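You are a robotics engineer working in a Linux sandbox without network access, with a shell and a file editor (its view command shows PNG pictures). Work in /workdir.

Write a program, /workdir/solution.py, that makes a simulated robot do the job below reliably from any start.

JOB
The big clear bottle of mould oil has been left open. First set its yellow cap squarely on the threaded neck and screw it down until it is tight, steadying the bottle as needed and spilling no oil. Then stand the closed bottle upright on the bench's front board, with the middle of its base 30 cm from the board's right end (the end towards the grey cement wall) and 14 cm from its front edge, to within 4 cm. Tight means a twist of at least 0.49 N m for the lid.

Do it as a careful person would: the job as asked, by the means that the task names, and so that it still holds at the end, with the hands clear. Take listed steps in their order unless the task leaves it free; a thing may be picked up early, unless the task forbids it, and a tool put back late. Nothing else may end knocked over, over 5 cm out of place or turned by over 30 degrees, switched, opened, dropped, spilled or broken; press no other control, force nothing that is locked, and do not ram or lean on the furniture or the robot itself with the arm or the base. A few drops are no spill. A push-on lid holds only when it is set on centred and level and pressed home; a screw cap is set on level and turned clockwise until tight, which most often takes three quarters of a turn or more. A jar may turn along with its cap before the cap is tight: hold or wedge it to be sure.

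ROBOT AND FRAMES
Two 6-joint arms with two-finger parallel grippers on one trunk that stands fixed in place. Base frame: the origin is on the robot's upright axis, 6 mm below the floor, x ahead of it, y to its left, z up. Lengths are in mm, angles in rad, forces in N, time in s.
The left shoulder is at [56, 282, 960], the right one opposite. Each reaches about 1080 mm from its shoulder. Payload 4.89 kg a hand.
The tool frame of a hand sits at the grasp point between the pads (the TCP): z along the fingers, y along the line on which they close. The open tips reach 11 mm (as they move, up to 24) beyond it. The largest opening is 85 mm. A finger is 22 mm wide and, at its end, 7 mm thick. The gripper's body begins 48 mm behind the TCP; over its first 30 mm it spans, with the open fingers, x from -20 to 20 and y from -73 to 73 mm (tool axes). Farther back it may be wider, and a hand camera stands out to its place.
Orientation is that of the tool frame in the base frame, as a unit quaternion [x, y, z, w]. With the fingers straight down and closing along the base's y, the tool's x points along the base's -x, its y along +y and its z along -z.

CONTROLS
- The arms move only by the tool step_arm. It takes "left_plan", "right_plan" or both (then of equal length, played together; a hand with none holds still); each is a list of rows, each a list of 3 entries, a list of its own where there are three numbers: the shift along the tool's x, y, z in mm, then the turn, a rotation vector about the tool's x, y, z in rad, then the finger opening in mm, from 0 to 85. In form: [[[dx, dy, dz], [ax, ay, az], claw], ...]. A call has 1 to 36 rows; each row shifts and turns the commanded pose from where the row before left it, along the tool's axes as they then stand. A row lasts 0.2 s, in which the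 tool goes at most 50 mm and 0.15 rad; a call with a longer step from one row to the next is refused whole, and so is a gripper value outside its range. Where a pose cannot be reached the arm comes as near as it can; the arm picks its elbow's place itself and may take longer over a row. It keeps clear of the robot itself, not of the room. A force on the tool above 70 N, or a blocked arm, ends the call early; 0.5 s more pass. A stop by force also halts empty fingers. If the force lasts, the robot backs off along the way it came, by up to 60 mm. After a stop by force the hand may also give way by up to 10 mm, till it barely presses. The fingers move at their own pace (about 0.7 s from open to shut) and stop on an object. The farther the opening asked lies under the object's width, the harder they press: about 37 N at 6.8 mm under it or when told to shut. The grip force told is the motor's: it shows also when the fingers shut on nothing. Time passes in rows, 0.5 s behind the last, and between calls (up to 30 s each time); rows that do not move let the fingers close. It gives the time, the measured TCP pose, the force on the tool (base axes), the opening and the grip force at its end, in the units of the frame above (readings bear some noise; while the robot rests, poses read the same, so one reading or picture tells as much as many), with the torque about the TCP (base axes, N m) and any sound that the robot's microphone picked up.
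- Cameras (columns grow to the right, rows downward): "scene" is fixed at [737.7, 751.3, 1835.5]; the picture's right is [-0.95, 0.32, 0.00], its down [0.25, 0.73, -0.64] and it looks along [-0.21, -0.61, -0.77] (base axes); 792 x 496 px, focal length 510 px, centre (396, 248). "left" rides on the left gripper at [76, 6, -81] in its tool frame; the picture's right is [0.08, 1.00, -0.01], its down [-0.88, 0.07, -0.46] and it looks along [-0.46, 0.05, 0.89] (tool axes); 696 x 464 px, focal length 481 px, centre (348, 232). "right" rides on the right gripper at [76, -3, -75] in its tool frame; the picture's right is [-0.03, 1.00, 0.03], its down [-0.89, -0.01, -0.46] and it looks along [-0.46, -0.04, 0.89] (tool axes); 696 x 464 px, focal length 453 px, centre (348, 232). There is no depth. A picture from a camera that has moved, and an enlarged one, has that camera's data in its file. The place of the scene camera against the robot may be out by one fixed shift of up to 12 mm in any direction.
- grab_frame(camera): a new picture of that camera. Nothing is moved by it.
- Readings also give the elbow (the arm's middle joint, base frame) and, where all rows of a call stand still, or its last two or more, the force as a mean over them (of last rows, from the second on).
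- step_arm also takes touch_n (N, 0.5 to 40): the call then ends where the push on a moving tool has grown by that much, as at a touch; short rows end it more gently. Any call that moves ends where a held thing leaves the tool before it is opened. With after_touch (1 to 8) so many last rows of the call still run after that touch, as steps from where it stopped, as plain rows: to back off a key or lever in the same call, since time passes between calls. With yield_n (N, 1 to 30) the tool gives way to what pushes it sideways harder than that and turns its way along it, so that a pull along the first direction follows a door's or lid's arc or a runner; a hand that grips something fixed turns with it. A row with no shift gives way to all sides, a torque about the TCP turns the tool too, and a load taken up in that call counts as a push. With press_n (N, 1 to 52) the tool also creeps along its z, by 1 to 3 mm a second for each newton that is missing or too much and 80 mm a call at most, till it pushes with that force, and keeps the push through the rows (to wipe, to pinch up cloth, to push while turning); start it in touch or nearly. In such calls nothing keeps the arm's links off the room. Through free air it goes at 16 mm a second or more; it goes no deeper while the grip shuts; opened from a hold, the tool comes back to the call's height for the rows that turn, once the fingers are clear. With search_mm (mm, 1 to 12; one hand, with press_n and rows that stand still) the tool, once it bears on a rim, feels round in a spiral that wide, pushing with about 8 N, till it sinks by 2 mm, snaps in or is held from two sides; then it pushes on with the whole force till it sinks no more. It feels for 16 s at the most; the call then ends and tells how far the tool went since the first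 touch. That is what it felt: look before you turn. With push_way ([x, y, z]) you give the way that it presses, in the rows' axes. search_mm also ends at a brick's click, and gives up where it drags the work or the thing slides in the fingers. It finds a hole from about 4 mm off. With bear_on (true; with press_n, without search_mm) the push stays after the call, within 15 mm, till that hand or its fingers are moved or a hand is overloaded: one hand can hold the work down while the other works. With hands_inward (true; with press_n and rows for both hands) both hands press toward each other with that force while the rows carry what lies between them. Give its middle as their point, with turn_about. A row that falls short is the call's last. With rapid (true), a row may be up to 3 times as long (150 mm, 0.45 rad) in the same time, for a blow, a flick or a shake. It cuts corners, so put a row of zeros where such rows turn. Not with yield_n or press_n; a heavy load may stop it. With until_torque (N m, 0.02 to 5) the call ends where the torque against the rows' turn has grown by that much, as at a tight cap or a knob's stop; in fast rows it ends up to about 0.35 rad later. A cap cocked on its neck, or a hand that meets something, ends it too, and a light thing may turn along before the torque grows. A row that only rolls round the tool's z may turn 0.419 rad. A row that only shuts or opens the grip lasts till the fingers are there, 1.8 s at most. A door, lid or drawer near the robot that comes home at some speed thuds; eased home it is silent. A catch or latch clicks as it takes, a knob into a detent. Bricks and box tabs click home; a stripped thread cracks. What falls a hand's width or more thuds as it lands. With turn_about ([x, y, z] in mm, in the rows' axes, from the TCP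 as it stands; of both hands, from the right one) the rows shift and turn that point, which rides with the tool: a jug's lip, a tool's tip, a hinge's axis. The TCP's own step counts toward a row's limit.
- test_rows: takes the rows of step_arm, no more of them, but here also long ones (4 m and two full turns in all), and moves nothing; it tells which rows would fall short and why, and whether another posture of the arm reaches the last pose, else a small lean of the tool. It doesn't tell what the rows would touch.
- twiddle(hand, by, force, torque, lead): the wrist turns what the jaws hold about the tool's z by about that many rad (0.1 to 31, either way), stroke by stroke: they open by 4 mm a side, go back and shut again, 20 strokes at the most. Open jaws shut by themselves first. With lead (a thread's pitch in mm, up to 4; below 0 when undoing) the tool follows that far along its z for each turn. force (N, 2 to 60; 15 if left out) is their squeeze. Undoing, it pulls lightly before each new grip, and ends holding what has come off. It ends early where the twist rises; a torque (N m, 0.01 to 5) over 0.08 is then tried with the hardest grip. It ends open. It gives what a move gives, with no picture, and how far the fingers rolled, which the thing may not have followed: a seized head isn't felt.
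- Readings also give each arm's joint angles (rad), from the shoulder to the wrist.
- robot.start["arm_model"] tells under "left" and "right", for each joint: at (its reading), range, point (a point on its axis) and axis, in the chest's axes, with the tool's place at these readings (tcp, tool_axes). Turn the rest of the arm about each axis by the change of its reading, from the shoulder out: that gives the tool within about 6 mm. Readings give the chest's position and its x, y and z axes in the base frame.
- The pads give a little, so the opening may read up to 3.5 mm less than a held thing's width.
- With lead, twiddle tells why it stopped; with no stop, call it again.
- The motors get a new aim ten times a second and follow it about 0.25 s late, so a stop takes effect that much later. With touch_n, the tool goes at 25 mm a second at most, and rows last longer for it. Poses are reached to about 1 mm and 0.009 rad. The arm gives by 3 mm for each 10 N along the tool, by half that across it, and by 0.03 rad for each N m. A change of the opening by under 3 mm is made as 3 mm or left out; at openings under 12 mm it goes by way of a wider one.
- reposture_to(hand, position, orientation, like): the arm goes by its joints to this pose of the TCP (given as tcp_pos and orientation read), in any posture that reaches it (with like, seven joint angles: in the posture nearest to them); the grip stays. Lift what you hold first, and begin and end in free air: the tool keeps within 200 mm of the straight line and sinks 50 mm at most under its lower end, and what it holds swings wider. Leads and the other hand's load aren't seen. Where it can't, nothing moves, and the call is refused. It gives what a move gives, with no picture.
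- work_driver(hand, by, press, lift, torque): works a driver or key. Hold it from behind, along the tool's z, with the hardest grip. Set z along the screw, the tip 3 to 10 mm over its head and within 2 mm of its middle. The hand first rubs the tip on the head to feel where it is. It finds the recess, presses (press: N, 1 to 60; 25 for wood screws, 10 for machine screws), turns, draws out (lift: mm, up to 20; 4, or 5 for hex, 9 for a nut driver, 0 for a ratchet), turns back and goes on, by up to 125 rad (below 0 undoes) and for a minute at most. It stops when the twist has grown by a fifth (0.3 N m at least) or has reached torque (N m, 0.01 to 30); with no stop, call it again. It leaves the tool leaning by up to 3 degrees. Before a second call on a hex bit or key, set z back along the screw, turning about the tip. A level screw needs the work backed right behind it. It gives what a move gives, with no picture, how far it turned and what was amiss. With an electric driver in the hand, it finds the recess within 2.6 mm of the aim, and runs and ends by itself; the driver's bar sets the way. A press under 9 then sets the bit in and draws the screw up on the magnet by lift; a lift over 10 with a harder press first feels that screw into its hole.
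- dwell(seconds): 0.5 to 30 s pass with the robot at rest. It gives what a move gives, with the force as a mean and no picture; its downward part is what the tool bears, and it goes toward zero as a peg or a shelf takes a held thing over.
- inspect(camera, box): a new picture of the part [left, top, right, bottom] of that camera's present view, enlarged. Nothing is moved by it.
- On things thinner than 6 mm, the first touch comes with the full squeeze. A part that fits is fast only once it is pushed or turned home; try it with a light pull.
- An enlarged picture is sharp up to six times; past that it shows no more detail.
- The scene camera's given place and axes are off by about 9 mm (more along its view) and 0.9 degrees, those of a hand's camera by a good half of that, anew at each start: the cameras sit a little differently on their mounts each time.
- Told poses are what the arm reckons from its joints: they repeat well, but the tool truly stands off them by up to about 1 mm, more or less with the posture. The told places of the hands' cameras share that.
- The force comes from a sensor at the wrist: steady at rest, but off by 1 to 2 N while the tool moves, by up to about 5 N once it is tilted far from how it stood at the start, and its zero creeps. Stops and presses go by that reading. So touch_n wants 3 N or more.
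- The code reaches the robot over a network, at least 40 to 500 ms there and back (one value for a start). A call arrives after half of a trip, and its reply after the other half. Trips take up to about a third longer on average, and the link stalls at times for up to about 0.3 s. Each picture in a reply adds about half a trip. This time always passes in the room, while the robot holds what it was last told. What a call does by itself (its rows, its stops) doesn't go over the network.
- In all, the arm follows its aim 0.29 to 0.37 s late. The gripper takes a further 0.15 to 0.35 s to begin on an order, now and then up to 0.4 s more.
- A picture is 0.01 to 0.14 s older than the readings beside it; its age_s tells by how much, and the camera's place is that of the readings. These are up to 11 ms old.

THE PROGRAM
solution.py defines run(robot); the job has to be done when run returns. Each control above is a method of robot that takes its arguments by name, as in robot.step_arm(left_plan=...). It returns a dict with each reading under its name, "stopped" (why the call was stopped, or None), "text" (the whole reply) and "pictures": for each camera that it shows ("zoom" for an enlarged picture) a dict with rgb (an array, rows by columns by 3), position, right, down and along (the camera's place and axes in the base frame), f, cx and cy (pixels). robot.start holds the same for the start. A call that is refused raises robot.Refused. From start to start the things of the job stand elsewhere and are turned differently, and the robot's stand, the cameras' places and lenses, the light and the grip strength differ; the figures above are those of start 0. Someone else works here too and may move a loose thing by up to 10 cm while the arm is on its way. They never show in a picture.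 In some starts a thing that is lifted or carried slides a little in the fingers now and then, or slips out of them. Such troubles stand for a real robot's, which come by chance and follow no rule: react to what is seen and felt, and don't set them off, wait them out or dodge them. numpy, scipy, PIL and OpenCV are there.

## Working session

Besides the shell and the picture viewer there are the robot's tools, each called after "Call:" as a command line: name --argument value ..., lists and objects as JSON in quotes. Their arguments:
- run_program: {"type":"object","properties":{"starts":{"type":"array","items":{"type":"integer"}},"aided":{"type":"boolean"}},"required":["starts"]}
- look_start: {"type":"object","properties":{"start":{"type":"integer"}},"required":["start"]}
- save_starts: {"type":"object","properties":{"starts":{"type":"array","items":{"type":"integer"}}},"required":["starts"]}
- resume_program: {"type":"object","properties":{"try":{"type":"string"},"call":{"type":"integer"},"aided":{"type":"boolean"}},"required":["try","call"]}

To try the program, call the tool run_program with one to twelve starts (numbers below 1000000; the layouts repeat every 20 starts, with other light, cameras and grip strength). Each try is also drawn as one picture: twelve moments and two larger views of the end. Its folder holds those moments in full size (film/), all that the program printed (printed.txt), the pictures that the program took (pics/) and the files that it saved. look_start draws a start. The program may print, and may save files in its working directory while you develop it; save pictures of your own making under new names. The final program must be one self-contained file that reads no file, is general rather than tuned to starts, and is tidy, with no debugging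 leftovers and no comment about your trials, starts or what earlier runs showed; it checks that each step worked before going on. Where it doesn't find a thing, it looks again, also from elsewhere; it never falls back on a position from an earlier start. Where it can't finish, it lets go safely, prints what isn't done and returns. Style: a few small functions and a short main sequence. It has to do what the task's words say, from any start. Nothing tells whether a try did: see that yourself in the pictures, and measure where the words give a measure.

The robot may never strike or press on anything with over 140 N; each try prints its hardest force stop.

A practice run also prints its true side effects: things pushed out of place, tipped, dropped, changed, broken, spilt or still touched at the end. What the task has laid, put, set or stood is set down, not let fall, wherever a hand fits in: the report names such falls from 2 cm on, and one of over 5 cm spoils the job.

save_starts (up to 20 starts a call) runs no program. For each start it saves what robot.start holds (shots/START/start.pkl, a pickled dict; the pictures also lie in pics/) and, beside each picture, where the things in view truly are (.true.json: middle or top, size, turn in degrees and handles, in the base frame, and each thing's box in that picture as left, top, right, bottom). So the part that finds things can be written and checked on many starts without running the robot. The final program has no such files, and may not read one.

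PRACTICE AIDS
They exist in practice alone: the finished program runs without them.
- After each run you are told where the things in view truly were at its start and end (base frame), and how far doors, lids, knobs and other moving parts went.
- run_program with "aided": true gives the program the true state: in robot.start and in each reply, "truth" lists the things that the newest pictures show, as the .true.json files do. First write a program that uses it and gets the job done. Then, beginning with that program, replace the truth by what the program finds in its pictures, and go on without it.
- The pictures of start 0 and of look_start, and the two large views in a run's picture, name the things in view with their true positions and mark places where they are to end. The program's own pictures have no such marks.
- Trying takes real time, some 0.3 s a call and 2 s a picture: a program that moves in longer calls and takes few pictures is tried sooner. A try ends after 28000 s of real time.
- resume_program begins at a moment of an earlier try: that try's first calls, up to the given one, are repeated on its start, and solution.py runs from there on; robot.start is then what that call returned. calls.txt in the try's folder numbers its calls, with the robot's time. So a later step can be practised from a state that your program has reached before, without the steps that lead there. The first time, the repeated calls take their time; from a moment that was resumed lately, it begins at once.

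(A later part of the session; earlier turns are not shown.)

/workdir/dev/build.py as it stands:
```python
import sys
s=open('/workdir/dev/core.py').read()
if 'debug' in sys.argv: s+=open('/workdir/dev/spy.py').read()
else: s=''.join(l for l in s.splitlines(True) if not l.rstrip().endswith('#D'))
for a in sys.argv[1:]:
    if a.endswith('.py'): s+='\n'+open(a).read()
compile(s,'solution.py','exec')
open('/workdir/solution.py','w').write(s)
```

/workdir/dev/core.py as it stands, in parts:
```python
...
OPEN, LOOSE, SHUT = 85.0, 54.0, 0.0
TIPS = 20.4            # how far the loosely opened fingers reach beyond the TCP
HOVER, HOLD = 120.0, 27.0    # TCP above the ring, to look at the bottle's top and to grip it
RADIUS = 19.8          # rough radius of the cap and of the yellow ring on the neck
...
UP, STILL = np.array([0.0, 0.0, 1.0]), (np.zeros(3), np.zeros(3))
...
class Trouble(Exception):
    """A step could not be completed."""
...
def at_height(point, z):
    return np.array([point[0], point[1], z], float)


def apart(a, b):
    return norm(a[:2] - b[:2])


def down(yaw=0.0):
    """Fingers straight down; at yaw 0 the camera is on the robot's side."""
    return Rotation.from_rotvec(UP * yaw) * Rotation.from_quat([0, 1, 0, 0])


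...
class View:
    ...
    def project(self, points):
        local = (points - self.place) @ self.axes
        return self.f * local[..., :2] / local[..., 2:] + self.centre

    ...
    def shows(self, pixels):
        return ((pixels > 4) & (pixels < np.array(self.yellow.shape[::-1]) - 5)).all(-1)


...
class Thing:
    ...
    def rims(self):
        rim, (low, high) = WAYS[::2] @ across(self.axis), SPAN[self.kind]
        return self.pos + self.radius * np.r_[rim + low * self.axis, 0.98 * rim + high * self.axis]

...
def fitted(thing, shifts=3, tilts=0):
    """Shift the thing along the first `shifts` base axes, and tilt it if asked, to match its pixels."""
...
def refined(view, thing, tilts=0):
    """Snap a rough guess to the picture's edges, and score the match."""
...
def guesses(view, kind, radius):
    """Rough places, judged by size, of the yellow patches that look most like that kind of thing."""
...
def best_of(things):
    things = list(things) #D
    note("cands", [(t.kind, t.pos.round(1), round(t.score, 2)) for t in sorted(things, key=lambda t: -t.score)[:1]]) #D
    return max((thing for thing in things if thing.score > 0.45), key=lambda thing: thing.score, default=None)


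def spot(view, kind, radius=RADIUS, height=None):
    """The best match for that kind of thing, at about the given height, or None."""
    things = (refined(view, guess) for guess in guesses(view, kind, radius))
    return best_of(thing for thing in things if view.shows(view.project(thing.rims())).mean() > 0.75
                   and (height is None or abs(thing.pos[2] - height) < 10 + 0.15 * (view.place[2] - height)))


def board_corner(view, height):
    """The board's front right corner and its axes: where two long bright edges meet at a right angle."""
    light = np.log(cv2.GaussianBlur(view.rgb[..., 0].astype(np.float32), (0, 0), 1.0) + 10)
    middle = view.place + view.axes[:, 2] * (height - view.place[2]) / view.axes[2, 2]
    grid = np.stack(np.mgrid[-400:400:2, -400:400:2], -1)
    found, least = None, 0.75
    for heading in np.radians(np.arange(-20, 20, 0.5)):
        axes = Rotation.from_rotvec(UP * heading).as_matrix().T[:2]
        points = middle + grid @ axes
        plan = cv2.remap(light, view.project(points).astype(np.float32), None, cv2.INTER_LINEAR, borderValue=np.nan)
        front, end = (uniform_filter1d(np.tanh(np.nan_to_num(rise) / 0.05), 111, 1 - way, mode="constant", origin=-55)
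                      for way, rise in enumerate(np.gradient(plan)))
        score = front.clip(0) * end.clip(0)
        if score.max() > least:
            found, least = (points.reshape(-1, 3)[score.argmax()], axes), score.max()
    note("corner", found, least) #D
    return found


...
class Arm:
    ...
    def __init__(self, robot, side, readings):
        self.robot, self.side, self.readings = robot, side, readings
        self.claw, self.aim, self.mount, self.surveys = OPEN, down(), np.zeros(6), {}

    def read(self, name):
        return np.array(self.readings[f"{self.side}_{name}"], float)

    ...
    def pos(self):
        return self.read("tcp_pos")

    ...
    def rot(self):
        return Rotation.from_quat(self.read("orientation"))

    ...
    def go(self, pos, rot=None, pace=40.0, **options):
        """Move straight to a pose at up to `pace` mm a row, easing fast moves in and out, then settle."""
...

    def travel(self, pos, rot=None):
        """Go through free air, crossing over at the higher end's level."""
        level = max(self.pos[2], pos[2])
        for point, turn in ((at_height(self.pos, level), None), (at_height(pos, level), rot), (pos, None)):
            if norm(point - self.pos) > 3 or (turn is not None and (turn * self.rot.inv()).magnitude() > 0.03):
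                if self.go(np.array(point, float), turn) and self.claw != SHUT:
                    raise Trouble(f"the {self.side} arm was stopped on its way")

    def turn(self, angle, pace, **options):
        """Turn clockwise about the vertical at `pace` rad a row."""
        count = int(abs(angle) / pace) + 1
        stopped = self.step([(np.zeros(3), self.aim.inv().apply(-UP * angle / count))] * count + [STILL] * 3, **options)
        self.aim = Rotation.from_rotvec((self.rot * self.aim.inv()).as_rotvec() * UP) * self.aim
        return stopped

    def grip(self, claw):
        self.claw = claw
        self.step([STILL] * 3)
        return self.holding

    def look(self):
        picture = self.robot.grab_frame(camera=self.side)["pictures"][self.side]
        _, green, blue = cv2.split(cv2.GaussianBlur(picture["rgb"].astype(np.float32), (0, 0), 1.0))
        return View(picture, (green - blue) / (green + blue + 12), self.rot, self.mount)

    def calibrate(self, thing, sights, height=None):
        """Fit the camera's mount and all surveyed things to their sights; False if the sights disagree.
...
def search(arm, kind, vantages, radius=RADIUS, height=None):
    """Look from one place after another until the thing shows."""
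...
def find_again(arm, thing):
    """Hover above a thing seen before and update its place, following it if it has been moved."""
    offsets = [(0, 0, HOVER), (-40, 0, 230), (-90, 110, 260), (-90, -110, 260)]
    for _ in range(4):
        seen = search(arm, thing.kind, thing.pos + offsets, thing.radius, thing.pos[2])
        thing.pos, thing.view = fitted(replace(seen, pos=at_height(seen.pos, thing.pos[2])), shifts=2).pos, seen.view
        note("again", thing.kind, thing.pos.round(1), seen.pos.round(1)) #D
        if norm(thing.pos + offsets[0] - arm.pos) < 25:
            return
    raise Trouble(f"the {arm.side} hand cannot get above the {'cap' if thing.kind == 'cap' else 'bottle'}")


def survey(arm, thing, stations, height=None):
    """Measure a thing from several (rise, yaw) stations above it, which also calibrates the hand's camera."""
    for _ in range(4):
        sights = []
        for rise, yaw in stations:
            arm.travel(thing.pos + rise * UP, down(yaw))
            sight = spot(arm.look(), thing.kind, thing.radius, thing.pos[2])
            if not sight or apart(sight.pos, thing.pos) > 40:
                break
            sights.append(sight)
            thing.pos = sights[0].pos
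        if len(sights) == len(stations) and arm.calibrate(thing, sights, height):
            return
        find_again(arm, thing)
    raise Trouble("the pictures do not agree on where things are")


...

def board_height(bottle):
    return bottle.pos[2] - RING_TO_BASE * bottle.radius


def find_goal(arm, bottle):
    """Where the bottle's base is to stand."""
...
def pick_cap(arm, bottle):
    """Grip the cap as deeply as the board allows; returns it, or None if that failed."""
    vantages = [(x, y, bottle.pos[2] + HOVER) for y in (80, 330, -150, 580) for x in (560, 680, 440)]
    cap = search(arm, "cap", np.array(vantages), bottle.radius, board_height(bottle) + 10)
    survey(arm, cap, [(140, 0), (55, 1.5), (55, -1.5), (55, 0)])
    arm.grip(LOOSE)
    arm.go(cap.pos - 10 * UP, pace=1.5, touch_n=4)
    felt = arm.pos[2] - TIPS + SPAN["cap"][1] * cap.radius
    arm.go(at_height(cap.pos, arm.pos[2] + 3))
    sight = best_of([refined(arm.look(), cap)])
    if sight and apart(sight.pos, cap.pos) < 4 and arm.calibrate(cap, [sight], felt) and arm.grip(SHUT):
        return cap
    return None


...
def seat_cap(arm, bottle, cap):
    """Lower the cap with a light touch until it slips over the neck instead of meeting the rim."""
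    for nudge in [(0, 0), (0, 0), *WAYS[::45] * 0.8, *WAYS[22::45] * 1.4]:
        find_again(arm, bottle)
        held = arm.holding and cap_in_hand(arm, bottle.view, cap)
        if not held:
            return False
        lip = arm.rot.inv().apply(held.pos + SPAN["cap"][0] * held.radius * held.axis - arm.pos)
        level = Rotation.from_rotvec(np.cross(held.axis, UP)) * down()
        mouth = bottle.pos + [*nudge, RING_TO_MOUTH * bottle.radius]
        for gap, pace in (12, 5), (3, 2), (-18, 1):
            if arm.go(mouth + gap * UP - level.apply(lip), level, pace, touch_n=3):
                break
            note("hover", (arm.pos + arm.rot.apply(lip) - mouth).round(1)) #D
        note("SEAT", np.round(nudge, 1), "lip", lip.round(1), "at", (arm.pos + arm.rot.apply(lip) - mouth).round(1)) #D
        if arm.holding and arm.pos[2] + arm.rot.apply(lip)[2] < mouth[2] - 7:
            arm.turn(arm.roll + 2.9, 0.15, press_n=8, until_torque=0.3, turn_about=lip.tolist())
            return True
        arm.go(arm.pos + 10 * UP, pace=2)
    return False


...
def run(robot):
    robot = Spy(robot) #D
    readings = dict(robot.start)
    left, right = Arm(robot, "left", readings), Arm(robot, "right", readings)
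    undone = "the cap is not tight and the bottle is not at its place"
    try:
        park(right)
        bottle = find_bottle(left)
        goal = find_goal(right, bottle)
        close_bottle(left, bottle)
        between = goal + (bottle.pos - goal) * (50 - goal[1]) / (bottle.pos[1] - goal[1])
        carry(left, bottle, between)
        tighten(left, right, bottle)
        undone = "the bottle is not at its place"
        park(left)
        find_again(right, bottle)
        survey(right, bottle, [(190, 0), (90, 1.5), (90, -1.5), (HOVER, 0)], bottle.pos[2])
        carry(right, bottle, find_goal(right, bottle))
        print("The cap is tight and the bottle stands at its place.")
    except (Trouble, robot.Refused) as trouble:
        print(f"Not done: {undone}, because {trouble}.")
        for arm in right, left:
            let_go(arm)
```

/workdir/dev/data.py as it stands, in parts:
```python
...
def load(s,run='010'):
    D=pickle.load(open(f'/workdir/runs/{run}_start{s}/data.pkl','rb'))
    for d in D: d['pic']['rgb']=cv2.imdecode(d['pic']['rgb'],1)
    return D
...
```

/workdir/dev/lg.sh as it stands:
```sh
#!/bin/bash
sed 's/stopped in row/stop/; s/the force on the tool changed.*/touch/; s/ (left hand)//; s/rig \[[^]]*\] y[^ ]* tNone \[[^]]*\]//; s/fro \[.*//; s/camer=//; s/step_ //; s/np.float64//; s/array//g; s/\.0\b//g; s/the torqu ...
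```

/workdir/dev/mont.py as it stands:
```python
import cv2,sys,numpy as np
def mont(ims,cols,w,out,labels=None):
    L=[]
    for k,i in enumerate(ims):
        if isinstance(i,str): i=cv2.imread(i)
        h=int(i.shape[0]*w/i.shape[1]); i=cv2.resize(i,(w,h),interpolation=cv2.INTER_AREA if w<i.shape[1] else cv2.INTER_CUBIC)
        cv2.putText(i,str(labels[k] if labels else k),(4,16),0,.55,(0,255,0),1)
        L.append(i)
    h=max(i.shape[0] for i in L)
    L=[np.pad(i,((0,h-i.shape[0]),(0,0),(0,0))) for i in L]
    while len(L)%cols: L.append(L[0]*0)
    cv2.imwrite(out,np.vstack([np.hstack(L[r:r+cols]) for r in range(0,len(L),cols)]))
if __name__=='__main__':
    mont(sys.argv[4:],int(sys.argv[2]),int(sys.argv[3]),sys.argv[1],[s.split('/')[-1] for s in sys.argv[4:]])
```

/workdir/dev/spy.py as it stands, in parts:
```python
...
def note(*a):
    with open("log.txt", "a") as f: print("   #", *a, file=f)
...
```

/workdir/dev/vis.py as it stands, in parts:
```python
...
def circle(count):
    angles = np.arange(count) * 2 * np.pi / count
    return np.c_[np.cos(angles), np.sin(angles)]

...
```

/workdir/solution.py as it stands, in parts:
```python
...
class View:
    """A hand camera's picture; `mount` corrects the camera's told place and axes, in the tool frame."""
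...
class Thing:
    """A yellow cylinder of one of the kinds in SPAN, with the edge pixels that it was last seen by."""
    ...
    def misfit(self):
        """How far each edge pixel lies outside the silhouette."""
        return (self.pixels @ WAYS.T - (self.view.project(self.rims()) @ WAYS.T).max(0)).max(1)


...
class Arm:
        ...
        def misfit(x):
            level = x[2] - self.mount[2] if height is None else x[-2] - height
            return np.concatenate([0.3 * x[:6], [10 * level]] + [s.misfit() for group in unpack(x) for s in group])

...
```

```bash
cd /workdir/dev && cat > ed.py <<'EOF'
class Ed:
    def __init__(s,f='/workdir/dev/core.py'): s.f=f; s.s=open(f).read()
    def __call__(s,a,b):
        assert s.s.count(a)==1,(s.s.count(a),a); s.s=s.s.replace(a,b)
    def between(s,a,b,new):
        i=s.s.index(a); j=s.s.index(b,i+1) if b else len(s.s); s.s=s.s[:i]+new+s.s[j:]
    def save(s): open(s.f,'w').write(s.s)
EOF
python3 - <<'EOF'
from ed import Ed
e=Ed()
e.between('def spot(','def board_corner','''def spot(view, kind, radius=RADIUS, height=None):
    """The best match for that kind of thing, or None. Its size has to agree with its height, if known."""
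    things = (refined(view, guess) for guess in guesses(view, kind, radius))
    best = best_of(thing for thing in things if view.shows(view.project(thing.rims())).mean() > 0.75
                   and (height is None or abs(thing.pos[2] - height) < 20 + 0.12 * (view.place[2] - height)))
    if not best or height is None:
        return best
    way = best.pos - view.place
    return fitted(replace(best, pos=view.place + way * (height - view.place[2]) / way[2]), shifts=2)


''')
e.between('    def travel(','    def turn(','''    def travel(self, pos, rot=None):
        """Go through free air; below the `clear` height, up first and down last."""
        level = min(max(self.pos[2], pos[2]), self.clear)
        legs = [(at_height(end, max(end[2], level)), turn) for end, turn in ((self.pos, None), (pos, rot))]
        for point, turn in legs + [(pos, None)]:
            if norm(point - self.pos) > 3 or (turn is not None and (turn * self.rot.inv()).magnitude() > 0.03):
                if self.go(point, turn) and self.claw != SHUT:
                    raise Trouble(f"the {self.side} arm was stopped on its way")

''')
e('''        self.claw, self.aim, self.mount, self.surveys = OPEN, down(), np.zeros(6), {}
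''','''        self.claw, self.aim, self.clear = OPEN, down(), 0.0
        self.mount, self.surveys = np.zeros(6), {}
''')
e('''        thing.pos, thing.view = fitted(replace(seen, pos=at_height(seen.pos, thing.pos[2])), shifts=2).pos, seen.view
        note("again", thing.kind, thing.pos.round(1), seen.pos.round(1)) #D
''','''        thing.pos, thing.view = seen.pos, seen.view
''')
e("HOVER, HOLD = 120.0","HOVER, HOLD = 110.0")
e("[(0, 0, HOVER), (-40, 0, 230), (-90, 110, 260), (-90, -110, 260)]","[(0, 0, HOVER), (-70, 0, 200), (-110, 100, 220), (-110, -100, 220)]")
e.between('def survey(','def board_height','''def survey(arm, thing, low, height=None):
    """Measure a thing from far and near and from three sides, which also calibrates the hand's camera."""
    stations = ((-50, 0, low + 85), 0), ((0, 0, low), 1.5), ((0, 0, low), -1.5), ((0, 0, low + 15), 0)
    for _ in range(4):
        sights = []
        for offset, yaw in stations:
            arm.travel(thing.pos + offset, down(yaw))
            sight = spot(arm.look(), thing.kind, thing.radius, thing.pos[2])
            if not sight or apart(sight.pos, thing.pos) > 40:
                break
            sights.append(fitted(sight))
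            thing.pos = sights[0].pos
        if len(sights) == len(stations) and arm.calibrate(thing, sights, height):
            return
        find_again(arm, thing)
    raise Trouble("the pictures do not agree on where things are")


def find_bottle(arm):
    places = (560, 500), (480, 650), (620, 300), (450, 400), (560, 50)
    arm.go(at_height(arm.pos, 1350))
    bottle = search(arm, "ring", [at_height(place, 1350) for place in places])
    bottle = search(arm, "ring", bottle.pos + [(-50, 0, 170), (-110, 100, 220), (-110, -100, 220)])
    survey(arm, bottle, 85)
    return bottle


''')
e("survey(arm, cap, [(140, 0), (55, 1.5), (55, -1.5), (55, 0)])","survey(arm, cap, 55)")
e("""    arm.grip(LOOSE)
    arm.go(cap.pos - 10 * UP, pace=1.5, touch_n=4)
""","""    arm.grip(LOOSE)
    arm.go(cap.pos + 25 * UP, pace=4, touch_n=4) or arm.go(cap.pos - 10 * UP, pace=1.5, touch_n=4)
""")
e("survey(right, bottle, [(190, 0), (90, 1.5), (90, -1.5), (HOVER, 0)], bottle.pos[2])","survey(right, bottle, 85, bottle.pos[2])")
e("(50 - goal[1]) / (bottle.pos[1] - goal[1])","goal[1] / (goal[1] - bottle.pos[1])")
e("mouth[2] - 7:","mouth[2] - 5:")
e("""        goal = find_goal(right, bottle)
""","""        left.clear = right.clear = bottle.pos[2] + HOVER
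        goal = find_goal(right, bottle)
""")
e.save()
open('sm.py','w').write('''import sys,re,glob,numpy as np
for d in sorted(glob.glob(f'/workdir/runs/{sys.argv[1]}_start*'),key=lambda d:int(d.split('start')[1])):
    L=open(d+'/log.txt').read().split('\\n');T='\\n'.join(L)
    o=d.split('start')[1]+': '
    o+='seat '+','.join(l.split()[-1].strip('[]') or l.split()[-2] for l in L if 'SEAT' in l)
    lips=[np.array(re.search(r'lip \\[(.*?)\\]',l)[1].split(),float) for l in L if 'SEAT' in l]
    if lips: o+=f' lip {lips[-1]}'
    o+=' tw '+','.join(l.split()[-1] for l in L if 'TWIST' in l)
    ld=[float(l.split()[-1]) for l in L if '# load' in l]
    if ld: o+=f' load {np.median(ld):.1f} low {[round(x,1) for x in ld if x<1.9]}'
    for k in ('RETRY','left the tool','heard','out of reach'):
        if k in T: o+=f' {k}x{T.count(k)}'
    B=re.findall(r'oil \\[(.*?)\\] y\\S+ t(\\S+) \\[(.*?)\\]',T);C=re.findall(r'lid \\[(.*?)\\] y\\S+ t(\\S+)',T);R=re.findall(r'rig \\[(.*?)\\] y(\\S+) tNone \\[(.*?),',T)
    f=lambda s:np.array(s.split(','),float)
    if B and R:
        a=np.radians(float(R[0][1])+90);k=float(R[0][2])/400;u=np.array([np.cos(a),np.sin(a)]);v=np.array([-u[1],u[0]])
        g=f(R[0][0])[:2]+u*140*(1-k)+v*(300-270*k)
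        o+=f' goalerr {np.linalg.norm(f(B[-1][0])[:2]-g):.0f} maxtilt {max(int(b[1]) for b in B)}'
        if C: o+=f' lid {C[-1]}'
    o+=' | '+open(d+'/printed.txt').read().strip().split('because')[-1][:22 if 'is tight and' in open(d+'/printed.txt').read() else 70]
    print(o)
''')
EOF
python3 build.py debug
```

```text
(no output)
```

Call:
run_program --starts '[16,17,18,20,23,24,26,28,30,32,33,34]' --aided true

```text
start 16: the program ran to its end; ended at 369 s after 137 calls; force stops 0; side effects: none; picture: runs/014_start16/film.png
truly, at the start (base frame, mm): oil bottle middle [589.0, 622.0, 972.0], turned 168.0 degrees; right of the front board top [650.0, -384.0, 815.0], turned -84.0 degrees
truly, at the end (base frame, mm): oil bottle middle [645.0, -364.0, 972.0], turned 162.0 degrees; right of the front board top [650.0, -384.0, 815.0], turned -84.0 degrees; lid middle [645.0, -364.0, 1122.0], turned -168.0 degrees
The cap is tight and the bottle stands at its place.

start 17: the program ran to its end; ended at 395 s after 142 calls; force stops 0; side effects: none; picture: runs/014_start17/film.png
truly, at the start (base frame, mm): oil bottle middle [528.0, 489.0, 972.0], turned -9.0 degrees; right of the front board top [706.0, -383.0, 815.0], turned -83.0 degrees
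truly, at the end (base frame, mm): oil bottle middle [701.0, -358.0, 972.0], turned -24.0 degrees; right of the front board top [706.0, -383.0, 815.0], turned -83.0 degrees; lid middle [701.0, -358.0, 1121.0], turned 178.0 degrees
The cap is tight and the bottle stands at its place.

start 18: the program ran to its end; ended at 355 s after 132 calls; force stops 0; side effects: none; picture: runs/014_start18/film.png
truly, at the start (base frame, mm): oil bottle middle [554.0, 471.0, 929.0], turned 39.0 degrees; right of the front board top [679.0, -367.0, 779.0], turned -85.0 degrees
truly, at the end (base frame, mm): oil bottle middle [684.0, -327.0, 929.0], turned 25.0 degrees; right of the front board top [679.0, -367.0, 779.0], turned -85.0 degrees; lid middle [684.0, -327.0, 1072.0], turned -180.0 degrees
The cap is tight and the bottle stands at its place.

start 20: the program ran to its end; ended at 356 s after 135 calls; force stops 0; side effects: none; picture: runs/014_start20/film.png
truly, at the start (base frame, mm): oil bottle middle [658.0, 486.0, 954.0], turned -85.0 degrees; right of the front board top [666.0, -445.0, 806.0], turned -88.0 degrees
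truly, at the end (base frame, mm): oil bottle middle [666.0, -411.0, 954.0], turned -141.0 degrees; right of the front board top [666.0, -445.0, 806.0], turned -88.0 degrees; lid middle [666.0, -411.0, 1095.0], turned 170.0 degrees
The cap is tight and the bottle stands at its place.

start 23: the program ran to its end; ended at 215 s after 80 calls; force stops 0; side effects: none; picture: runs/014_start23/film.png
truly, at the start (base frame, mm): oil bottle middle [689.0, 474.0, 943.0], turned 11.0 degrees; right of the front board top [591.0, -470.0, 790.0], turned -96.0 degrees
truly, at the end (base frame, mm): oil bottle middle [689.0, 474.0, 943.0], turned 11.0 degrees; right of the front board top [591.0, -470.0, 790.0], turned -96.0 degrees; lid middle [689.0, 474.0, 1094.0], turned -100.0 degrees
Not done: the cap is not tight and the bottle is not at its place, because the cap was not found.

start 24: the program ran to its end; ended at 349 s after 131 calls; force stops 0; side effects: none; picture: runs/014_start24/film.png
truly, at the start (base frame, mm): oil bottle middle [676.0, 410.0, 921.0], turned 138.0 degrees; right of the front board top [603.0, -424.0, 772.0], turned -93.0 degrees
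truly, at the end (base frame, mm): oil bottle middle [609.0, -386.0, 921.0], turned 111.0 degrees; right of the front board top [603.0, -424.0, 772.0], turned -93.0 degrees; lid middle [609.0, -386.0, 1063.0], turned 158.0 degrees
The cap is tight and the bottle stands at its place.

start 26: the program ran to its end; ended at 343 s after 128 calls; force stops 0; side effects: none; picture: runs/014_start26/film.png
truly, at the start (base frame, mm): oil bottle middle [662.0, 469.0, 926.0], turned -117.0 degrees; right of the front board top [676.0, -361.0, 785.0], turned -87.0 degrees
truly, at the end (base frame, mm): oil bottle middle [675.0, -319.0, 926.0], turned 157.0 degrees; right of the front board top [676.0, -361.0, 785.0], turned -87.0 degrees; lid middle [675.0, -319.0, 1061.0], turned 174.0 degrees
The cap is tight and the bottle stands at its place.

start 28: the program ran to its end; ended at 387 s after 150 calls; force stops 0; side effects: none; picture: runs/014_start28/film.png
truly, at the start (base frame, mm): oil bottle middle [633.0, 378.0, 962.0], turned 69.0 degrees; right of the front board top [662.0, -478.0, 809.0], turned -90.0 degrees
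truly, at the end (base frame, mm): oil bottle middle [665.0, -446.0, 962.0], turned 39.0 degrees; right of the front board top [662.0, -478.0, 809.0], turned -90.0 degrees; lid middle [665.0, -446.0, 1108.0], turned 163.0 degrees
The cap is tight and the bottle stands at its place.

start 30: the program ran to its end; ended at 394 s after 138 calls; force stops 0; side effects: none; picture: runs/014_start30/film.png
truly, at the start (base frame, mm): oil bottle middle [649.0, 494.0, 945.0], turned -63.0 degrees; right of the front board top [670.0, -388.0, 794.0], turned -88.0 degrees
truly, at the end (base frame, mm): oil bottle middle [672.0, -355.0, 945.0], turned -153.0 degrees; right of the front board top [670.0, -388.0, 794.0], turned -88.0 degrees; lid middle [672.0, -355.0, 1090.0], turned 161.0 degrees
The cap is tight and the bottle stands at its place.

start 32: the program ran to its end; ended at 360 s after 138 calls; force stops 0; side effects: none; picture: runs/014_start32/film.png
truly, at the start (base frame, mm): oil bottle middle [623.0, 456.0, 950.0], turned 42.0 degrees; right of the front board top [606.0, -428.0, 805.0], turned -89.0 degrees
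truly, at the end (base frame, mm): oil bottle middle [603.0, -401.0, 950.0], turned 85.0 degrees; right of the front board top [606.0, -428.0, 805.0], turned -89.0 degrees; lid middle [603.0, -401.0, 1089.0], turned 172.0 degrees
The cap is tight and the bottle stands at its place.

start 33: the program ran to its end; ended at 387 s after 149 calls; force stops 0; side effects: none; picture: runs/014_start33/film.png
truly, at the start (base frame, mm): oil bottle middle [530.0, 510.0, 922.0], turned -5.0 degrees; right of the front board top [658.0, -396.0, 777.0], turned -85.0 degrees
truly, at the end (base frame, mm): oil bottle middle [660.0, -356.0, 922.0], turned -3.0 degrees; right of the front board top [658.0, -396.0, 777.0], turned -85.0 degrees; lid middle [660.0, -356.0, 1062.0], turned -179.0 degrees
The cap is tight and the bottle stands at its place.

start 34: the program ran to its end; ended at 409 s after 148 calls; force stops 0; side effects: none; picture: runs/014_start34/film.png
truly, at the start (base frame, mm): oil bottle middle [661.0, 452.0, 967.0], turned 121.0 degrees; right of the front board top [573.0, -462.0, 822.0], turned -94.0 degrees
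truly, at the end (base frame, mm): oil bottle middle [570.0, -435.0, 967.0], turned 115.0 degrees; right of the front board top [573.0, -462.0, 822.0], turned -94.0 degrees; lid middle [570.0, -435.0, 1105.0], turned 159.0 degrees
The cap is tight and the bottle stands at its place.
```

```bash
cd /workdir/dev; python3 sm.py 014
```

```text
16: seat -15.2 lip [-0.9 -0.1 21.1] tw 0.88 load 3.9 low [] goalerr 3 maxtilt 0 lid ('645,-364,1122.0', '0') | The cap is tight and t
17: seat -11.3 lip [-0.5  0.3 24.1] tw 0.87 load 3.2 low [] goalerr 3 maxtilt 0 lid ('701,-358,1121.0', '0') | The cap is tight and t
18: seat -11.8 lip [-0.5  0.2 24.2] tw 0.81 load 3.3 low [] goalerr 6 maxtilt 0 lid ('684,-327,1072.0', '0') | The cap is tight and t
20: seat -11.6 lip [-1.   0.1 23.7] tw 0.86 load 2.9 low [] goalerr 4 maxtilt 0 lid ('666,-411,1095.0', '0') | The cap is tight and t
23: seat 1.1 lip [-7.3 -1.1 19.5] tw  RETRYx1 out of reachx2 goalerr 919 maxtilt 0 lid ('689,474,1094.0', '0') |  the cap was not found.
24: seat -11.3 lip [-0.3 -0.3 24.2] tw 0.83 load 3.0 low [] goalerr 2 maxtilt 0 lid ('609,-386,1063.0', '0') | The cap is tight and t
26: seat -11.4 lip [-0.1  0.1 23.7] tw 0.81 load 2.9 low [] goalerr 5 maxtilt 0 lid ('675,-319,1061.0', '0') | The cap is tight and t
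28: seat -0.1,0.1,-12.8 lip [-0.8  0.1 24.9] tw 0.81 load 3.2 low [] goalerr 4 maxtilt 0 lid ('665,-446,1108.0', '0') | The cap is tight and t
30: seat -12.1 lip [ 0.3  0.2 24. ] tw 0.87 load 3.1 low [] goalerr 4 maxtilt 0 lid ('672,-355,1090.0', '0') | The cap is tight and t
32: seat -11.2 lip [ 0.4 -0.4 24.1] tw 0.81 load 2.8 low [-2.8] goalerr 2 maxtilt 0 lid ('603,-401,1089.0', '0') | The cap is tight and t
33: seat 0.4,0.2,-11.5 lip [-0.8  0.3 24. ] tw 0.84 load 3.5 low [] goalerr 4 maxtilt 0 lid ('660,-356,1062.0', '0') | The cap is tight and t
34: seat -0.2,0.4,-11.2 lip [-0.9  0.2 24.4] tw 0.83 load 2.6 low [] goalerr 3 maxtilt 0 lid ('570,-435,1105.0', '0') | The cap is tight and t
```

```bash
cd /workdir/dev && ./lg.sh 014_start23 200| sed -n '/calib.*\]$/,/RETRY/p' | tail -24; echo;  ./lg.sh 014_start16 200| sed -n '1,/SEAT/p' | tail -19; ls ../runs/014_start23/pics ../runs/014_start16/pics| grep png | tr '\n' ' '
```

```text
36 l t97.9 n5 [639.9,73.5,839] z[ 0. -0.] q0.34 F[0,0,-0.7] T-0.03 w40/35.8  
37 l t101.1 n11 [653.5,176.8,838.3] z[0.   0.01] q0.17 F[-0.3,0,0] T0 w40/35.9  
38 l t104.2 n10 [652.7,177.2,923.8] z[-0. -0.] q0.18 F[-0.1,0.3,-1] T-0.01 w40/35.4  
39 l t107.8 n13 [669.4,306,923.6] z[-0. -0.] q-0.03 F[-0.1,-0.3,-0.1] T-0.02 w40/35.7  
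40 l t113.5 n23 [667.3,306.9,1183.5] z[0. 0.] q-0.04 F[-0.1,0.1,-0.8] T-0.02 w39.7/34.3  
41 l t117.7 n16 [689.6,475.2,1183.8] z[ 0. -0.] q-0.30 F[0,-0.3,-0.2] T-0.02 w39.7/32.8  
42 grab_ left oil [689,474,943] y11 t0 [790,1096]  lid [689,475,1182] y-102 t1 [1171,1193]
   # cands [('ring', ([ 689.3,  474.6, 1073.9]), (0.97))]
   # cands [('cap', ([ 691.7,  475.3, 1172.9]), (0.77))]
   # lean (([-29.5,   7. ]), ([  2.1,   0.1, -10.9]))
43 l t123 n15 [691.7,473.2,1127.1] z[-0.49  0.12] q-0.15 F[-0.4,2.3,-0.8] T0.15 w39.7/33.7 touch=3 
   # hover [-0.9  0.  11.8]
44 l t125.6 n8 [692.8,473.1,1118.6] z[-0.49  0.12] q-0.15 F[-0.5,2.3,-0.9] T0.13 w39.7/33.6 touch=3 
   # hover [ 0.2 -0.1  3.3]
45 l t127.6 n25 [692.8,473.2,1116.4] z[-0.49  0.12] q-0.15 F[-0.6,1.8,-0.3] T0.1 w39.7/33.5 touch=3 stop 6: touch
   # SEAT [0 0] lip [-7.3 -1.1 19.5] at [0.2 0.  1.1]
46 l t130.5 n9 [692.7,472.9,1125.9] z[-0.49  0.12] q-0.15 F[-0.6,2,-1.5] T0.1 w39.7/33.8  
47 l t132.7 n6 [692.3,473.6,1182.2] z[-0.49  0.12] q-0.15 F[-0.4,1.8,-2] T0.09 w39.7/33.6  
48 l t135.5 n9 [689.9,474.4,1184.3] z[-0. -0.] q-0.29 F[0,0.4,-0.5] T-0.02 w39.7/33.2  
49 grab_ left oil [689,474,943] y11 t0 [790,1096]  lid [689,474,1186] y-101 t2 [1175,1198]
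   # cands [('ring', ([ 689.3,  474.4, 1074. ]), (0.97))]
   # cands [('cap', ([ 688.2,  475.3, 1167.8]), (-0.05))]
   # lean None
   # RETRY CAP

   # cands [('cap', ([601.5, 184.8, 830. ]), (0.83))]
   # calib [ 1.3 -2.3  4.1  6.2 -2.6  4.1] [601.8 184.6 825.7  21. ] [0.34 0.2  0.21 0.2  0.22 0.31 0.27 0.31 0.49]
35 l t85.6 n3 [601.7,184.4,839] z[ 0.01 -0.01] q0.17 F[0.1,-0.2,0.6] T-0.02 w41/34.4  
36 l t87.3 n5 [601.6,184.3,864] z[-0.  0.] q0.18 F[-0.2,0.3,0.3] T-0.01 w41/34.6  
37 l t90.9 n14 [597.5,322.8,864] z[-0.  0.] q-0.07 F[0,-0.3,0.6] T0 w41/33.6  
38 l t93.7 n10 [597.4,323,949.1] z[ 0. -0.] q-0.07 F[0.1,0.5,0.3] T-0.03 w41/34.2  
39 l t97 n13 [593.4,453,948.9] z[0.01 0.01] q-0.32 F[0.3,-0.3,0.8] T0 w41/33.7  
40 l t102.5 n24 [595.4,453.6,1216.6] z[-0. -0.] q-0.31 F[0.2,0.2,0.5] T-0.02 w41/34  
41 l t106.5 n16 [588.3,622.7,1216.3] z[-0.    0.01] q-0.60 F[0.8,-0.3,0.9] T-0.01 w41/33.8  
42 grab_ left oil [589,622,972] y168 t0 [815,1129]  lid [588,622,1206] y-78 t1 [1195,1217]
   # cands [('ring', ([ 589. ,  622.9, 1106.5]), (0.94))]
   # cands [('cap', ([ 589.2,  622.7, 1205.4]), (0.89))]
   # lean (([-0.1, -1. ]), ([  0.9,  -0. , -10.9]))
43 l t111 n15 [588.3,622.9,1160.8] z[0. 0.] q-0.61 F[0.3,0.5,0.9] T0.01 w41/32.6 touch=3 
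   # hover [ 0.3 -0.2 11.8]
44 l t113.4 n8 [588.3,623.1,1151.9] z[-0.   -0.01] q-0.61 F[0.1,0.3,1.5] T-0.01 w41/32.9 touch=3 
   # hover [ 0.1 -0.1  2.9]
45 l t118.1 n24 [587.8,622.5,1133.8] z[ 0. -0.] q-0.61 F[-1,-0.4,1.3] T0 w41/33 touch=3 stop 20: touch
   # SEAT [0 0] lip [-0.9 -0.1 21.1] at [ -0.2  -0.6 -15.2]
000_left.png 000_right.png 000_scene.png 005_left.png 008_left.png 010_left.png 013_left.png 016_left.png 019_left.png 021_right.png 024_left.png 028_left.png 032_left.png 035_left.png 039_left.png 046_left.png 057_left.png 086_left.png 106_left.png 107_left.png 138_right.png 142_right.png 145_right.png 148_right.png 151_right.png 154_right.png 158_right.png 172_right.png 000_left.png 000_right.png 000_scene.png 005_left.png 008_left.png 010_left.png 013_left.png 016_left.png 019_left.png 021_right.png 024_left.png 028_left.png 032_left.png 035_left.png 039_left.png 045_left.png 057_left.png 066_left.png 074_left.png 077_left.png 079_left.png 082_left.png 084_left.png 086_left.png 089_left.png 092_left.png 094_left.png 097_left.png 099_left.png 101_left.png 
```

```bash
cd /workdir/dev && python3 mont.py a.png 3 620 ../runs/014_start23/pics/0{39,45,57}_left.png; ./lg.sh 014_start23 200| sed -n '/^29 /,/^36 /p';  ./lg.sh 014_start16 200| sed -n '/^29 /,/^35 /p'; for s in 17 18 20 24 26 28; do ./lg.sh 014_start$s | grep -m1 "touch=4 stop"; done
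```

```text
29 grab_ left oil [689,474,943] y11 t0 [790,1096]  lid [639,73,801] y-99 t0 [790,811] 
   # cands [('cap', ([639.9,  74.1, 797.5]), (0.92))]
   # calib [-4.5 -4.4 -0.   3.   3.9  6.4] [639.9  74.  796.8  20.4] [0.37 0.32 0.22 0.23 0.48 0.34 0.27 0.43]
30 l t83.1 n3 [639.8,74.7,868.1] z[ 0. -0.] q0.34 F[-0.5,0.4,-0.5] T0 w54.4/0.1  
31 l t87.2 n15 [639.6,73.9,821.6] z[-0.01  0.  ] q0.34 F[0,0.4,0.5] T0.01 w54.4/0 touch=4 
32 l t90.4 n27 [639.5,74.1,810.7] z[-0.01  0.  ] q0.34 F[0,0.1,0.8] T0.01 w54.4/0.2 touch=4 stop 11: touch
33 l t92.2 n4 [640.1,73.6,813.6] z[0.01 0.  ] q0.34 F[-0.2,0.3,-0.4] T0 w54.4/0.1  
34 grab_ left oil [689,474,943] y11 t0 [790,1096]  lid [639,73,801] y-99 t0 [790,811] 
   # cands [('cap', ([639.9,  73.7, 796.6]), (0.8))]
   # calib [-4.1 -4.3 -4.5  4.6  4.3  4.4] [639.9  74.  800.3  20.5] [0.32 0.4  0.2  0.26 0.45 0.38 0.34 0.43 0.41]
35 l t95.8 n3 [640.1,73.6,813.7] z[0.01 0.  ] q0.34 F[-0.3,0.5,-0.1] T-0.01 w40/35.5  
36 l t97.9 n5 [639.9,73.5,839] z[ 0. -0.] q0.34 F[0,0,-0.7] T-0.03 w40/35.8  
29 grab_ left oil [589,622,972] y168 t0 [815,1129]  lid [601,184,826] y-81 t0 [815,837] 
   # cands [('cap', ([601.7, 184.5, 832.7]), (0.97))]
   # calib [ 1.5 -2.2  0.   7.2 -3.1  2.8] [601.8 184.6 829.8  21. ] [0.3  0.2  0.19 0.2  0.22 0.3  0.29 0.28]
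30 l t74.2 n3 [601.4,184.7,904] z[0. 0.] q0.18 F[0.3,0.4,0.8] T-0.01 w54.2/0  
31 l t78.2 n16 [601.4,184.9,854] z[0. 0.] q0.18 F[0.3,0.4,1.4] T0.01 w54.2/0.1 touch=4 
32 l t81.8 n26 [601.4,184.2,835.8] z[-0. -0.] q0.19 F[0.1,-0.2,1.4] T-0.02 w54.2/0.3 touch=4 stop 15: touch
33 l t83.3 n4 [602.1,184.8,839] z[ 0.   -0.01] q0.17 F[0.5,-0.4,1.2] T-0.01 w54.2/0.1  
34 grab_ left oil [589,622,972] y168 t0 [815,1129]  lid [601,184,826] y-81 t0 [815,837] 
   # cands [('cap', ([601.5, 184.8, 830. ]), (0.83))]
   # calib [ 1.3 -2.3  4.1  6.2 -2.6  4.1] [601.8 184.6 825.7  21. ] [0.34 0.2  0.21 0.2  0.22 0.31 0.27 0.31 0.49]
35 l t85.6 n3 [601.7,184.4,839] z[ 0.01 -0.01] q0.17 F[0.1,-0.2,0.6] T-0.02 w41/34.4  
32 l t83.6 n27 [634.8,172.3,834.5] z[0. 0.] q0.19 F[0.2,0.1,1.3] T0.02 w54.4/0.1 touch=4 stop 13: touch
33 l t80.8 n27 [623.4,172.8,799.9] z[-0. -0.] q0.19 F[0.2,0.3,0.5] T0.01 w54.4/0.1 touch=4 stop 12: touch
32 l t77.6 n27 [647.5,113.4,826.7] z[-0. -0.] q0.28 F[0.1,0.1,0.5] T0.01 w54.5/0.4 touch=4 stop 6: touch
32 l t77.3 n27 [624.4,116.2,792.5] z[ 0. -0.] q0.28 F[-0.4,1.5,0.5] T0.01 w54.4/0.1 touch=4 stop 11: touch
33 l t80.7 n27 [656.1,182.2,805.2] z[ 0. -0.] q0.16 F[-0.1,-0.4,1.7] T0.01 w54.3/0 touch=4 stop 13: touch
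33 l t79.2 n27 [671.6,63.3,830.5] z[0. 0.] q0.34 F[0.1,0.4,0.8] T0.01 w54.4/0.3 touch=4 stop 3: touch
```

View /workdir/dev/a.png

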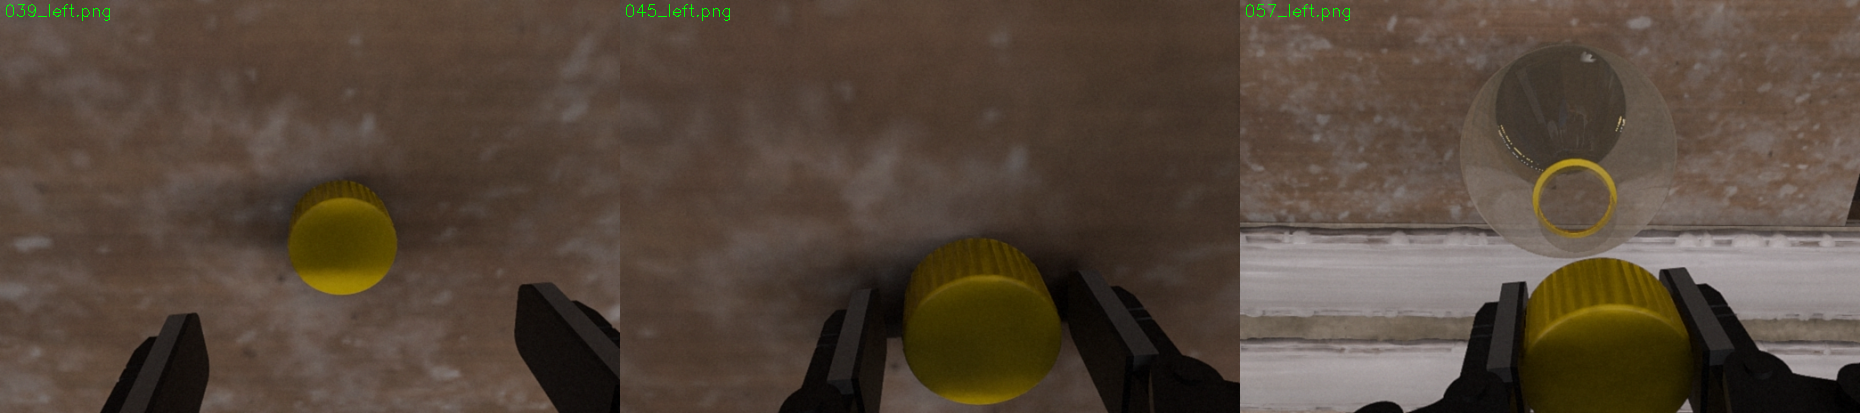

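```bash
cd /workdir/dev && cat > replay.py <<'EOF'
import sys,glob,json,re,cv2,numpy as np
sys.path.insert(0,'/workdir')
import solution; from solution import *
solution.note=lambda *a:None
from mont import mont
def shots(d):
    d='/workdir/runs/'+d if not d.startswith('/') else d
    P=[p for p in sorted(glob.glob(d+'/pics/*.png')) if not p.split('/')[-1].startswith('000')]
    L=open(d+'/log.txt').read().split('\n');out=[];mount={'left':np.zeros(6),'right':np.zeros(6)};tcp={};w={}
    f=lambda s:np.array(s.split(','),float)
    for l in L:
        m=re.match(r'\d+ step_ (.) t\S+ n\d+ \[(.*?)\].* w([\d.]+)/',l)
        if m: tcp[m[1]]=f(m[2]);w[m[1]]=float(m[3])
        if 'grab_' in l:
            side=re.search(r'camer=(\w+)',l)[1]
            T={k:(f(c),int(t)) for k,c,t in re.findall(r'(oil|lid) \[(.*?)\] y\S+ t(\d+)',l)}
            out.append(dict(file=P[len(out)],side=side,mount=mount.get(side),tcp=tcp.get(side[0]),w=w.get(side[0]),T=T,notes=[],n=int(l.split()[0])))
        elif '# calib' in l: mount[out[-1]['side']]=np.array(re.search(r'\[(.*?)\]',l)[1].split(),float)
        elif '#' in l and out: out[-1]['notes'].append(l)
    return out
def view(s,rot=None):
    p=json.load(open(s['file'][:-3]+'json'));p['rgb']=np.ascontiguousarray(cv2.imread(s['file'])[...,::-1])
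    _,g,b=cv2.split(cv2.GaussianBlur(p['rgb'].astype(np.float32),(0,0),1.))
    return View(p,(g-b)/(g+b+12),down() if rot is None else rot,s['mount'])
def draw(t,k=2.4):
    im=cv2.resize(np.ascontiguousarray(t.view.rgb[...,::-1]),None,fx=2,fy=2)
    for p in t.view.project(t.rims()): cv2.circle(im,tuple(np.round(p*2+.5).astype(int).tolist()),0,(255,255,255),-1)
    for p,m in zip(t.pixels,t.misfit()): cv2.circle(im,tuple(np.round(p*2+.5).astype(int).tolist()),1,(0,255,0) if abs(m)<1.2 else (255,0,255),-1)
    h=int(np.ptp(t.pixels,axis=0).max()*k)
    return cv2.getRectSubPix(im,(h,h),tuple((t.pixels.mean(0)*2).tolist()))
EOF
cat > t6.py <<'EOF'
from replay import *
import time
I=[];lab=[]
for d in sorted(glob.glob('/workdir/runs/01[234]_*')):
    for s in shots(d):
        if any('lean' in n for n in s['notes']):
            v=view(s);r=float(re.findall(r'calib \[.*?\] \[(.*?)\]',open(d+'/log.txt').read())[2].split()[-1]);t=time.time()
            C=[refined(v,Thing('cap',s['tcp']-z*UP,r)) for z in (-5,3,13,22,31)]
            b=max(C,key=lambda c:c.score);l=refined(v,b,tilts=2)
            print(d[-11:],[round(float(c.score),2) for c in C],(b.pos-s['T']['lid'][0]).round(1),s['T']['lid'][1],'|',round(l.score,2),np.degrees(l.axis[:2]).round(1),round(time.time()-t,1))
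            I.append(draw(b));lab.append(d[-11:])
mont([i for i,l in zip(I,lab) if l[-2:] in('23','t5','28')][:6],6,310,'a.png')
EOF
python3 t6.py
```

```text
/012_start0 [-0.46, 0.14, 0.83, -0.17, -0.03] [ 0.9  0.  -1.1] 0 | 0.88 [-0.2  0.5] 0.2
/012_start0 [-0.53, 0.06, 0.86, 0.86, -0.02] [ 0.7 -0.1 -1.1] 0 | 0.87 [-0.1 -0.4] 0.2
/012_start3 [0.0, 0.46, 0.92, -0.21, -0.01] [ 0.8 -0.4 -1.5] 1 | 0.95 [-0.7 -0.3] 0.2
/012_start3 [0.0, 0.63, 0.91, 0.15, -0.01] [ 0.4  0.1 -1.1] 0 | 0.9 [0.3 0.3] 0.2
/012_start3 [0.0, 0.49, 0.92, -0.01, -0.0] [ 1.3 -0.4 -1.3] 0 | 0.95 [ 0.3 -0.6] 0.2
/012_start4 [-0.54, 0.21, 0.91, 0.9, -0.01] [ 0.1 -0.3 -1.6] 0 | 0.84 [ 0.6 -0.7] 0.2
/012_start5 [0.0, -0.48, -0.37, 0.93, 0.93] [ 0.1  0.8 -1.7] 0 | 0.92 [0.7 0.2] 0.2
/012_start5 [0.0, -0.33, -0.38, 0.88, 0.87] [ 0.5  0.3 -1.1] 0 | 0.9 [ 0.8 -1.3] 0.2
/013_start1 [-0.36, 0.24, 0.92, 0.9, -0.02] [ 0.   0.3 -1.3] 0 | 0.92 [-0.  -0.2] 0.2
013_start11 [-0.35, 0.0, 0.85, 0.88, -0.03] [ 0.1  0.  -0.5] 0 | 0.9 [ 0.2 -0.3] 0.2
013_start19 [-0.51, 0.05, 0.88, 0.88, -0.06] [ 0.3  0.2 -1. ] 1 | 0.86 [0.8 0.3] 0.2
013_start19 [-0.53, 0.03, 0.84, -0.49, -0.06] [ 0.7 -0.3 -0.6] 0 | 0.86 [0.5 0.3] 0.2
/013_start2 [-0.38, -0.02, 0.87, 0.88, -0.05] [ 0.2  0.6 -1.5] 0 | 0.87 [ 0.5 -0.2] 0.2
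/013_start7 [0.0, 0.62, 0.7, 0.72, -0.03] [-0.5  0.2 -1.4] 0 | 0.7 [0.2 0.2] 0.2
/013_start9 [0.0, 0.82, 0.8, 0.36, -0.03] [ 0.3 -0.5 -1.6] 0 | 0.83 [-0.  -1.2] 0.2
014_start16 [0.38, 0.69, 0.83, -0.07, -0.0] [ 1.1  0.7 -0.5] 1 | 0.83 [-0.1 -0.1] 0.2
014_start17 [-0.17, -0.05, 0.82, 0.82, -0.12] [ 0.2 -0.1 -1.8] 0 | 0.86 [0.1 0.1] 0.2
014_start18 [-0.61, 0.58, 0.91, 0.77, -0.06] [-0.6  0.5 -1. ] 0 | 0.93 [1.  0.3] 0.2
014_start20 [-0.39, 0.25, 0.91, -0.15, -0.04] [ 0.3  0.2 -1.1] 0 | 0.91 [ 0.5 -0.6] 0.2
014_start23 [0.71, 0.65, 0.64, -0.02, -0.06] [-0.4  0.6  1.3] 1 | 0.73 [-0.4 -3.1] 0.2
014_start23 [0.82, 0.89, -0.05, -0.07, -0.21] [ 1.2  0.8 -0.3] 2 | 0.86 [-0.4 -0.6] 0.2
014_start24 [-0.45, 0.56, 0.94, 0.14, -0.01] [ 0.5 -0.7 -1.2] 0 | 0.95 [-0.5 -0.3] 0.2
014_start26 [-0.33, 0.0, 0.88, 0.89, -0.01] [ 0.6  0.9 -1.4] 0 | 0.88 [-0.6 -0.2] 0.2
014_start28 [-0.53, 0.31, 0.84, 0.85, -0.07] [-0.   0.4 -0.4] 0 | 0.84 [-0.3  0.1] 0.2
014_start28 [-0.48, 0.32, 0.88, 0.88, -0.02] [-0.1 -0.  -0.4] 0 | 0.87 [ 0.2 -0.3] 0.2
014_start28 [-0.48, 0.0, 0.88, 0.88, -0.11] [ 0.3  0.6 -0.8] 0 | 0.83 [ 0.8 -0.4] 0.2
014_start30 [-0.4, -0.12, 0.83, 0.82, 0.0] [ 0.2 -0.1 -0.5] 0 | 0.83 [ 0.4 -0.5] 0.2
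014_start32 [-0.42, 0.06, 0.91, 0.9, 0.02] [ 0.2 -0.  -1.4] 0 | 0.9 [ 0.1 -0.4] 0.2
014_start33 [-0.42, 0.59, 0.79, 0.57, -0.05] [ 0.7  1.2 -2. ] 0 | 0.85 [0.4 0.4] 0.2
014_start33 [-0.4, 0.63, 0.86, -0.44, -0.1] [ 0.7  0.7 -1.4] 0 | 0.85 [ 0.6 -0.2] 0.2
014_start33 [0.0, 0.61, 0.81, 0.8, -0.03] [ 1.1  0.9 -1.3] 0 | 0.87 [0.6 0.7] 0.2
014_start34 [-0.29, 0.0, 0.84, 0.26, -0.01] [ 0.6  1.1 -3. ] 0 | 0.88 [ 0.9 -0.4] 0.2
014_start34 [-0.3, 0.0, 0.86, -0.05, -0.03] [ 0.6  0.4 -2.4] 0 | 0.83 [-0.4  0.5] 0.2
014_start34 [-0.42, -0.11, 0.85, -0.07, -0.02] [ 0.6  0.6 -2.8] 0 | 0.85 [0.5 0.3] 0.2
```

View /workdir/dev/a.png

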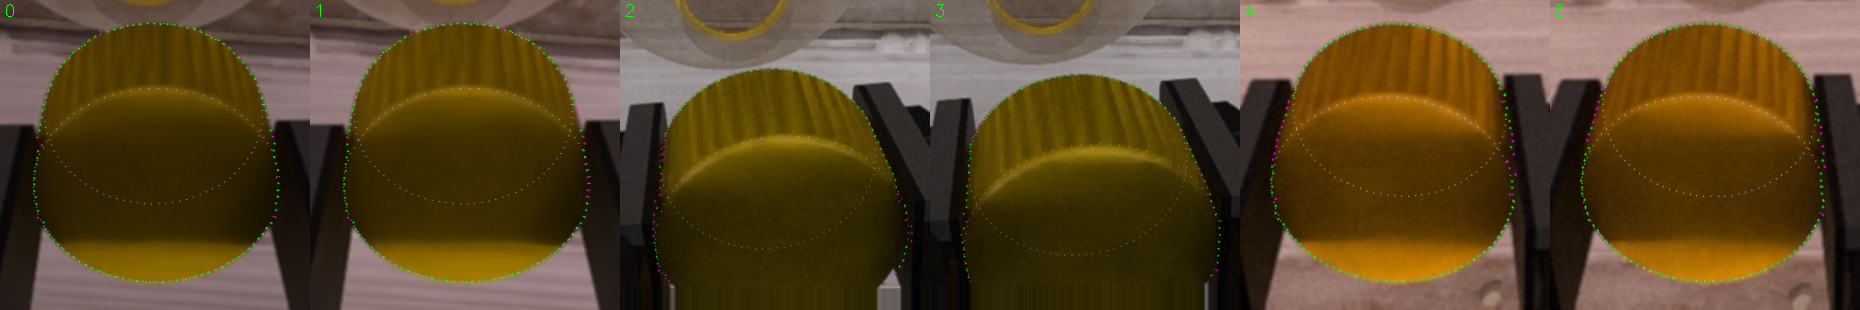

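```bash
cd /workdir/dev && python3 - <<'EOF'
from ed import Ed
e=Ed()
e.between('    starts = [replace(cap','def seat_cap','''    level = max((refined(view, replace(cap, pos=arm.pos - depth * UP)) for depth in range(-5, 35, 6)),
                key=lambda thing: thing.score)
    leaning = refined(view, level, tilts=2)
    note("lean", np.degrees(leaning.axis[:2]).round(1), round(leaning.score, 2), round(level.score, 2), (level.pos - arm.pos).round(1)) #D
    return best_of([leaning if norm(leaning.axis[:2]) > 0.06 and leaning.score > level.score + 0.08 else level])


''')
e.save()
EOF
python3 build.py debug
```

```text
(no output)
```

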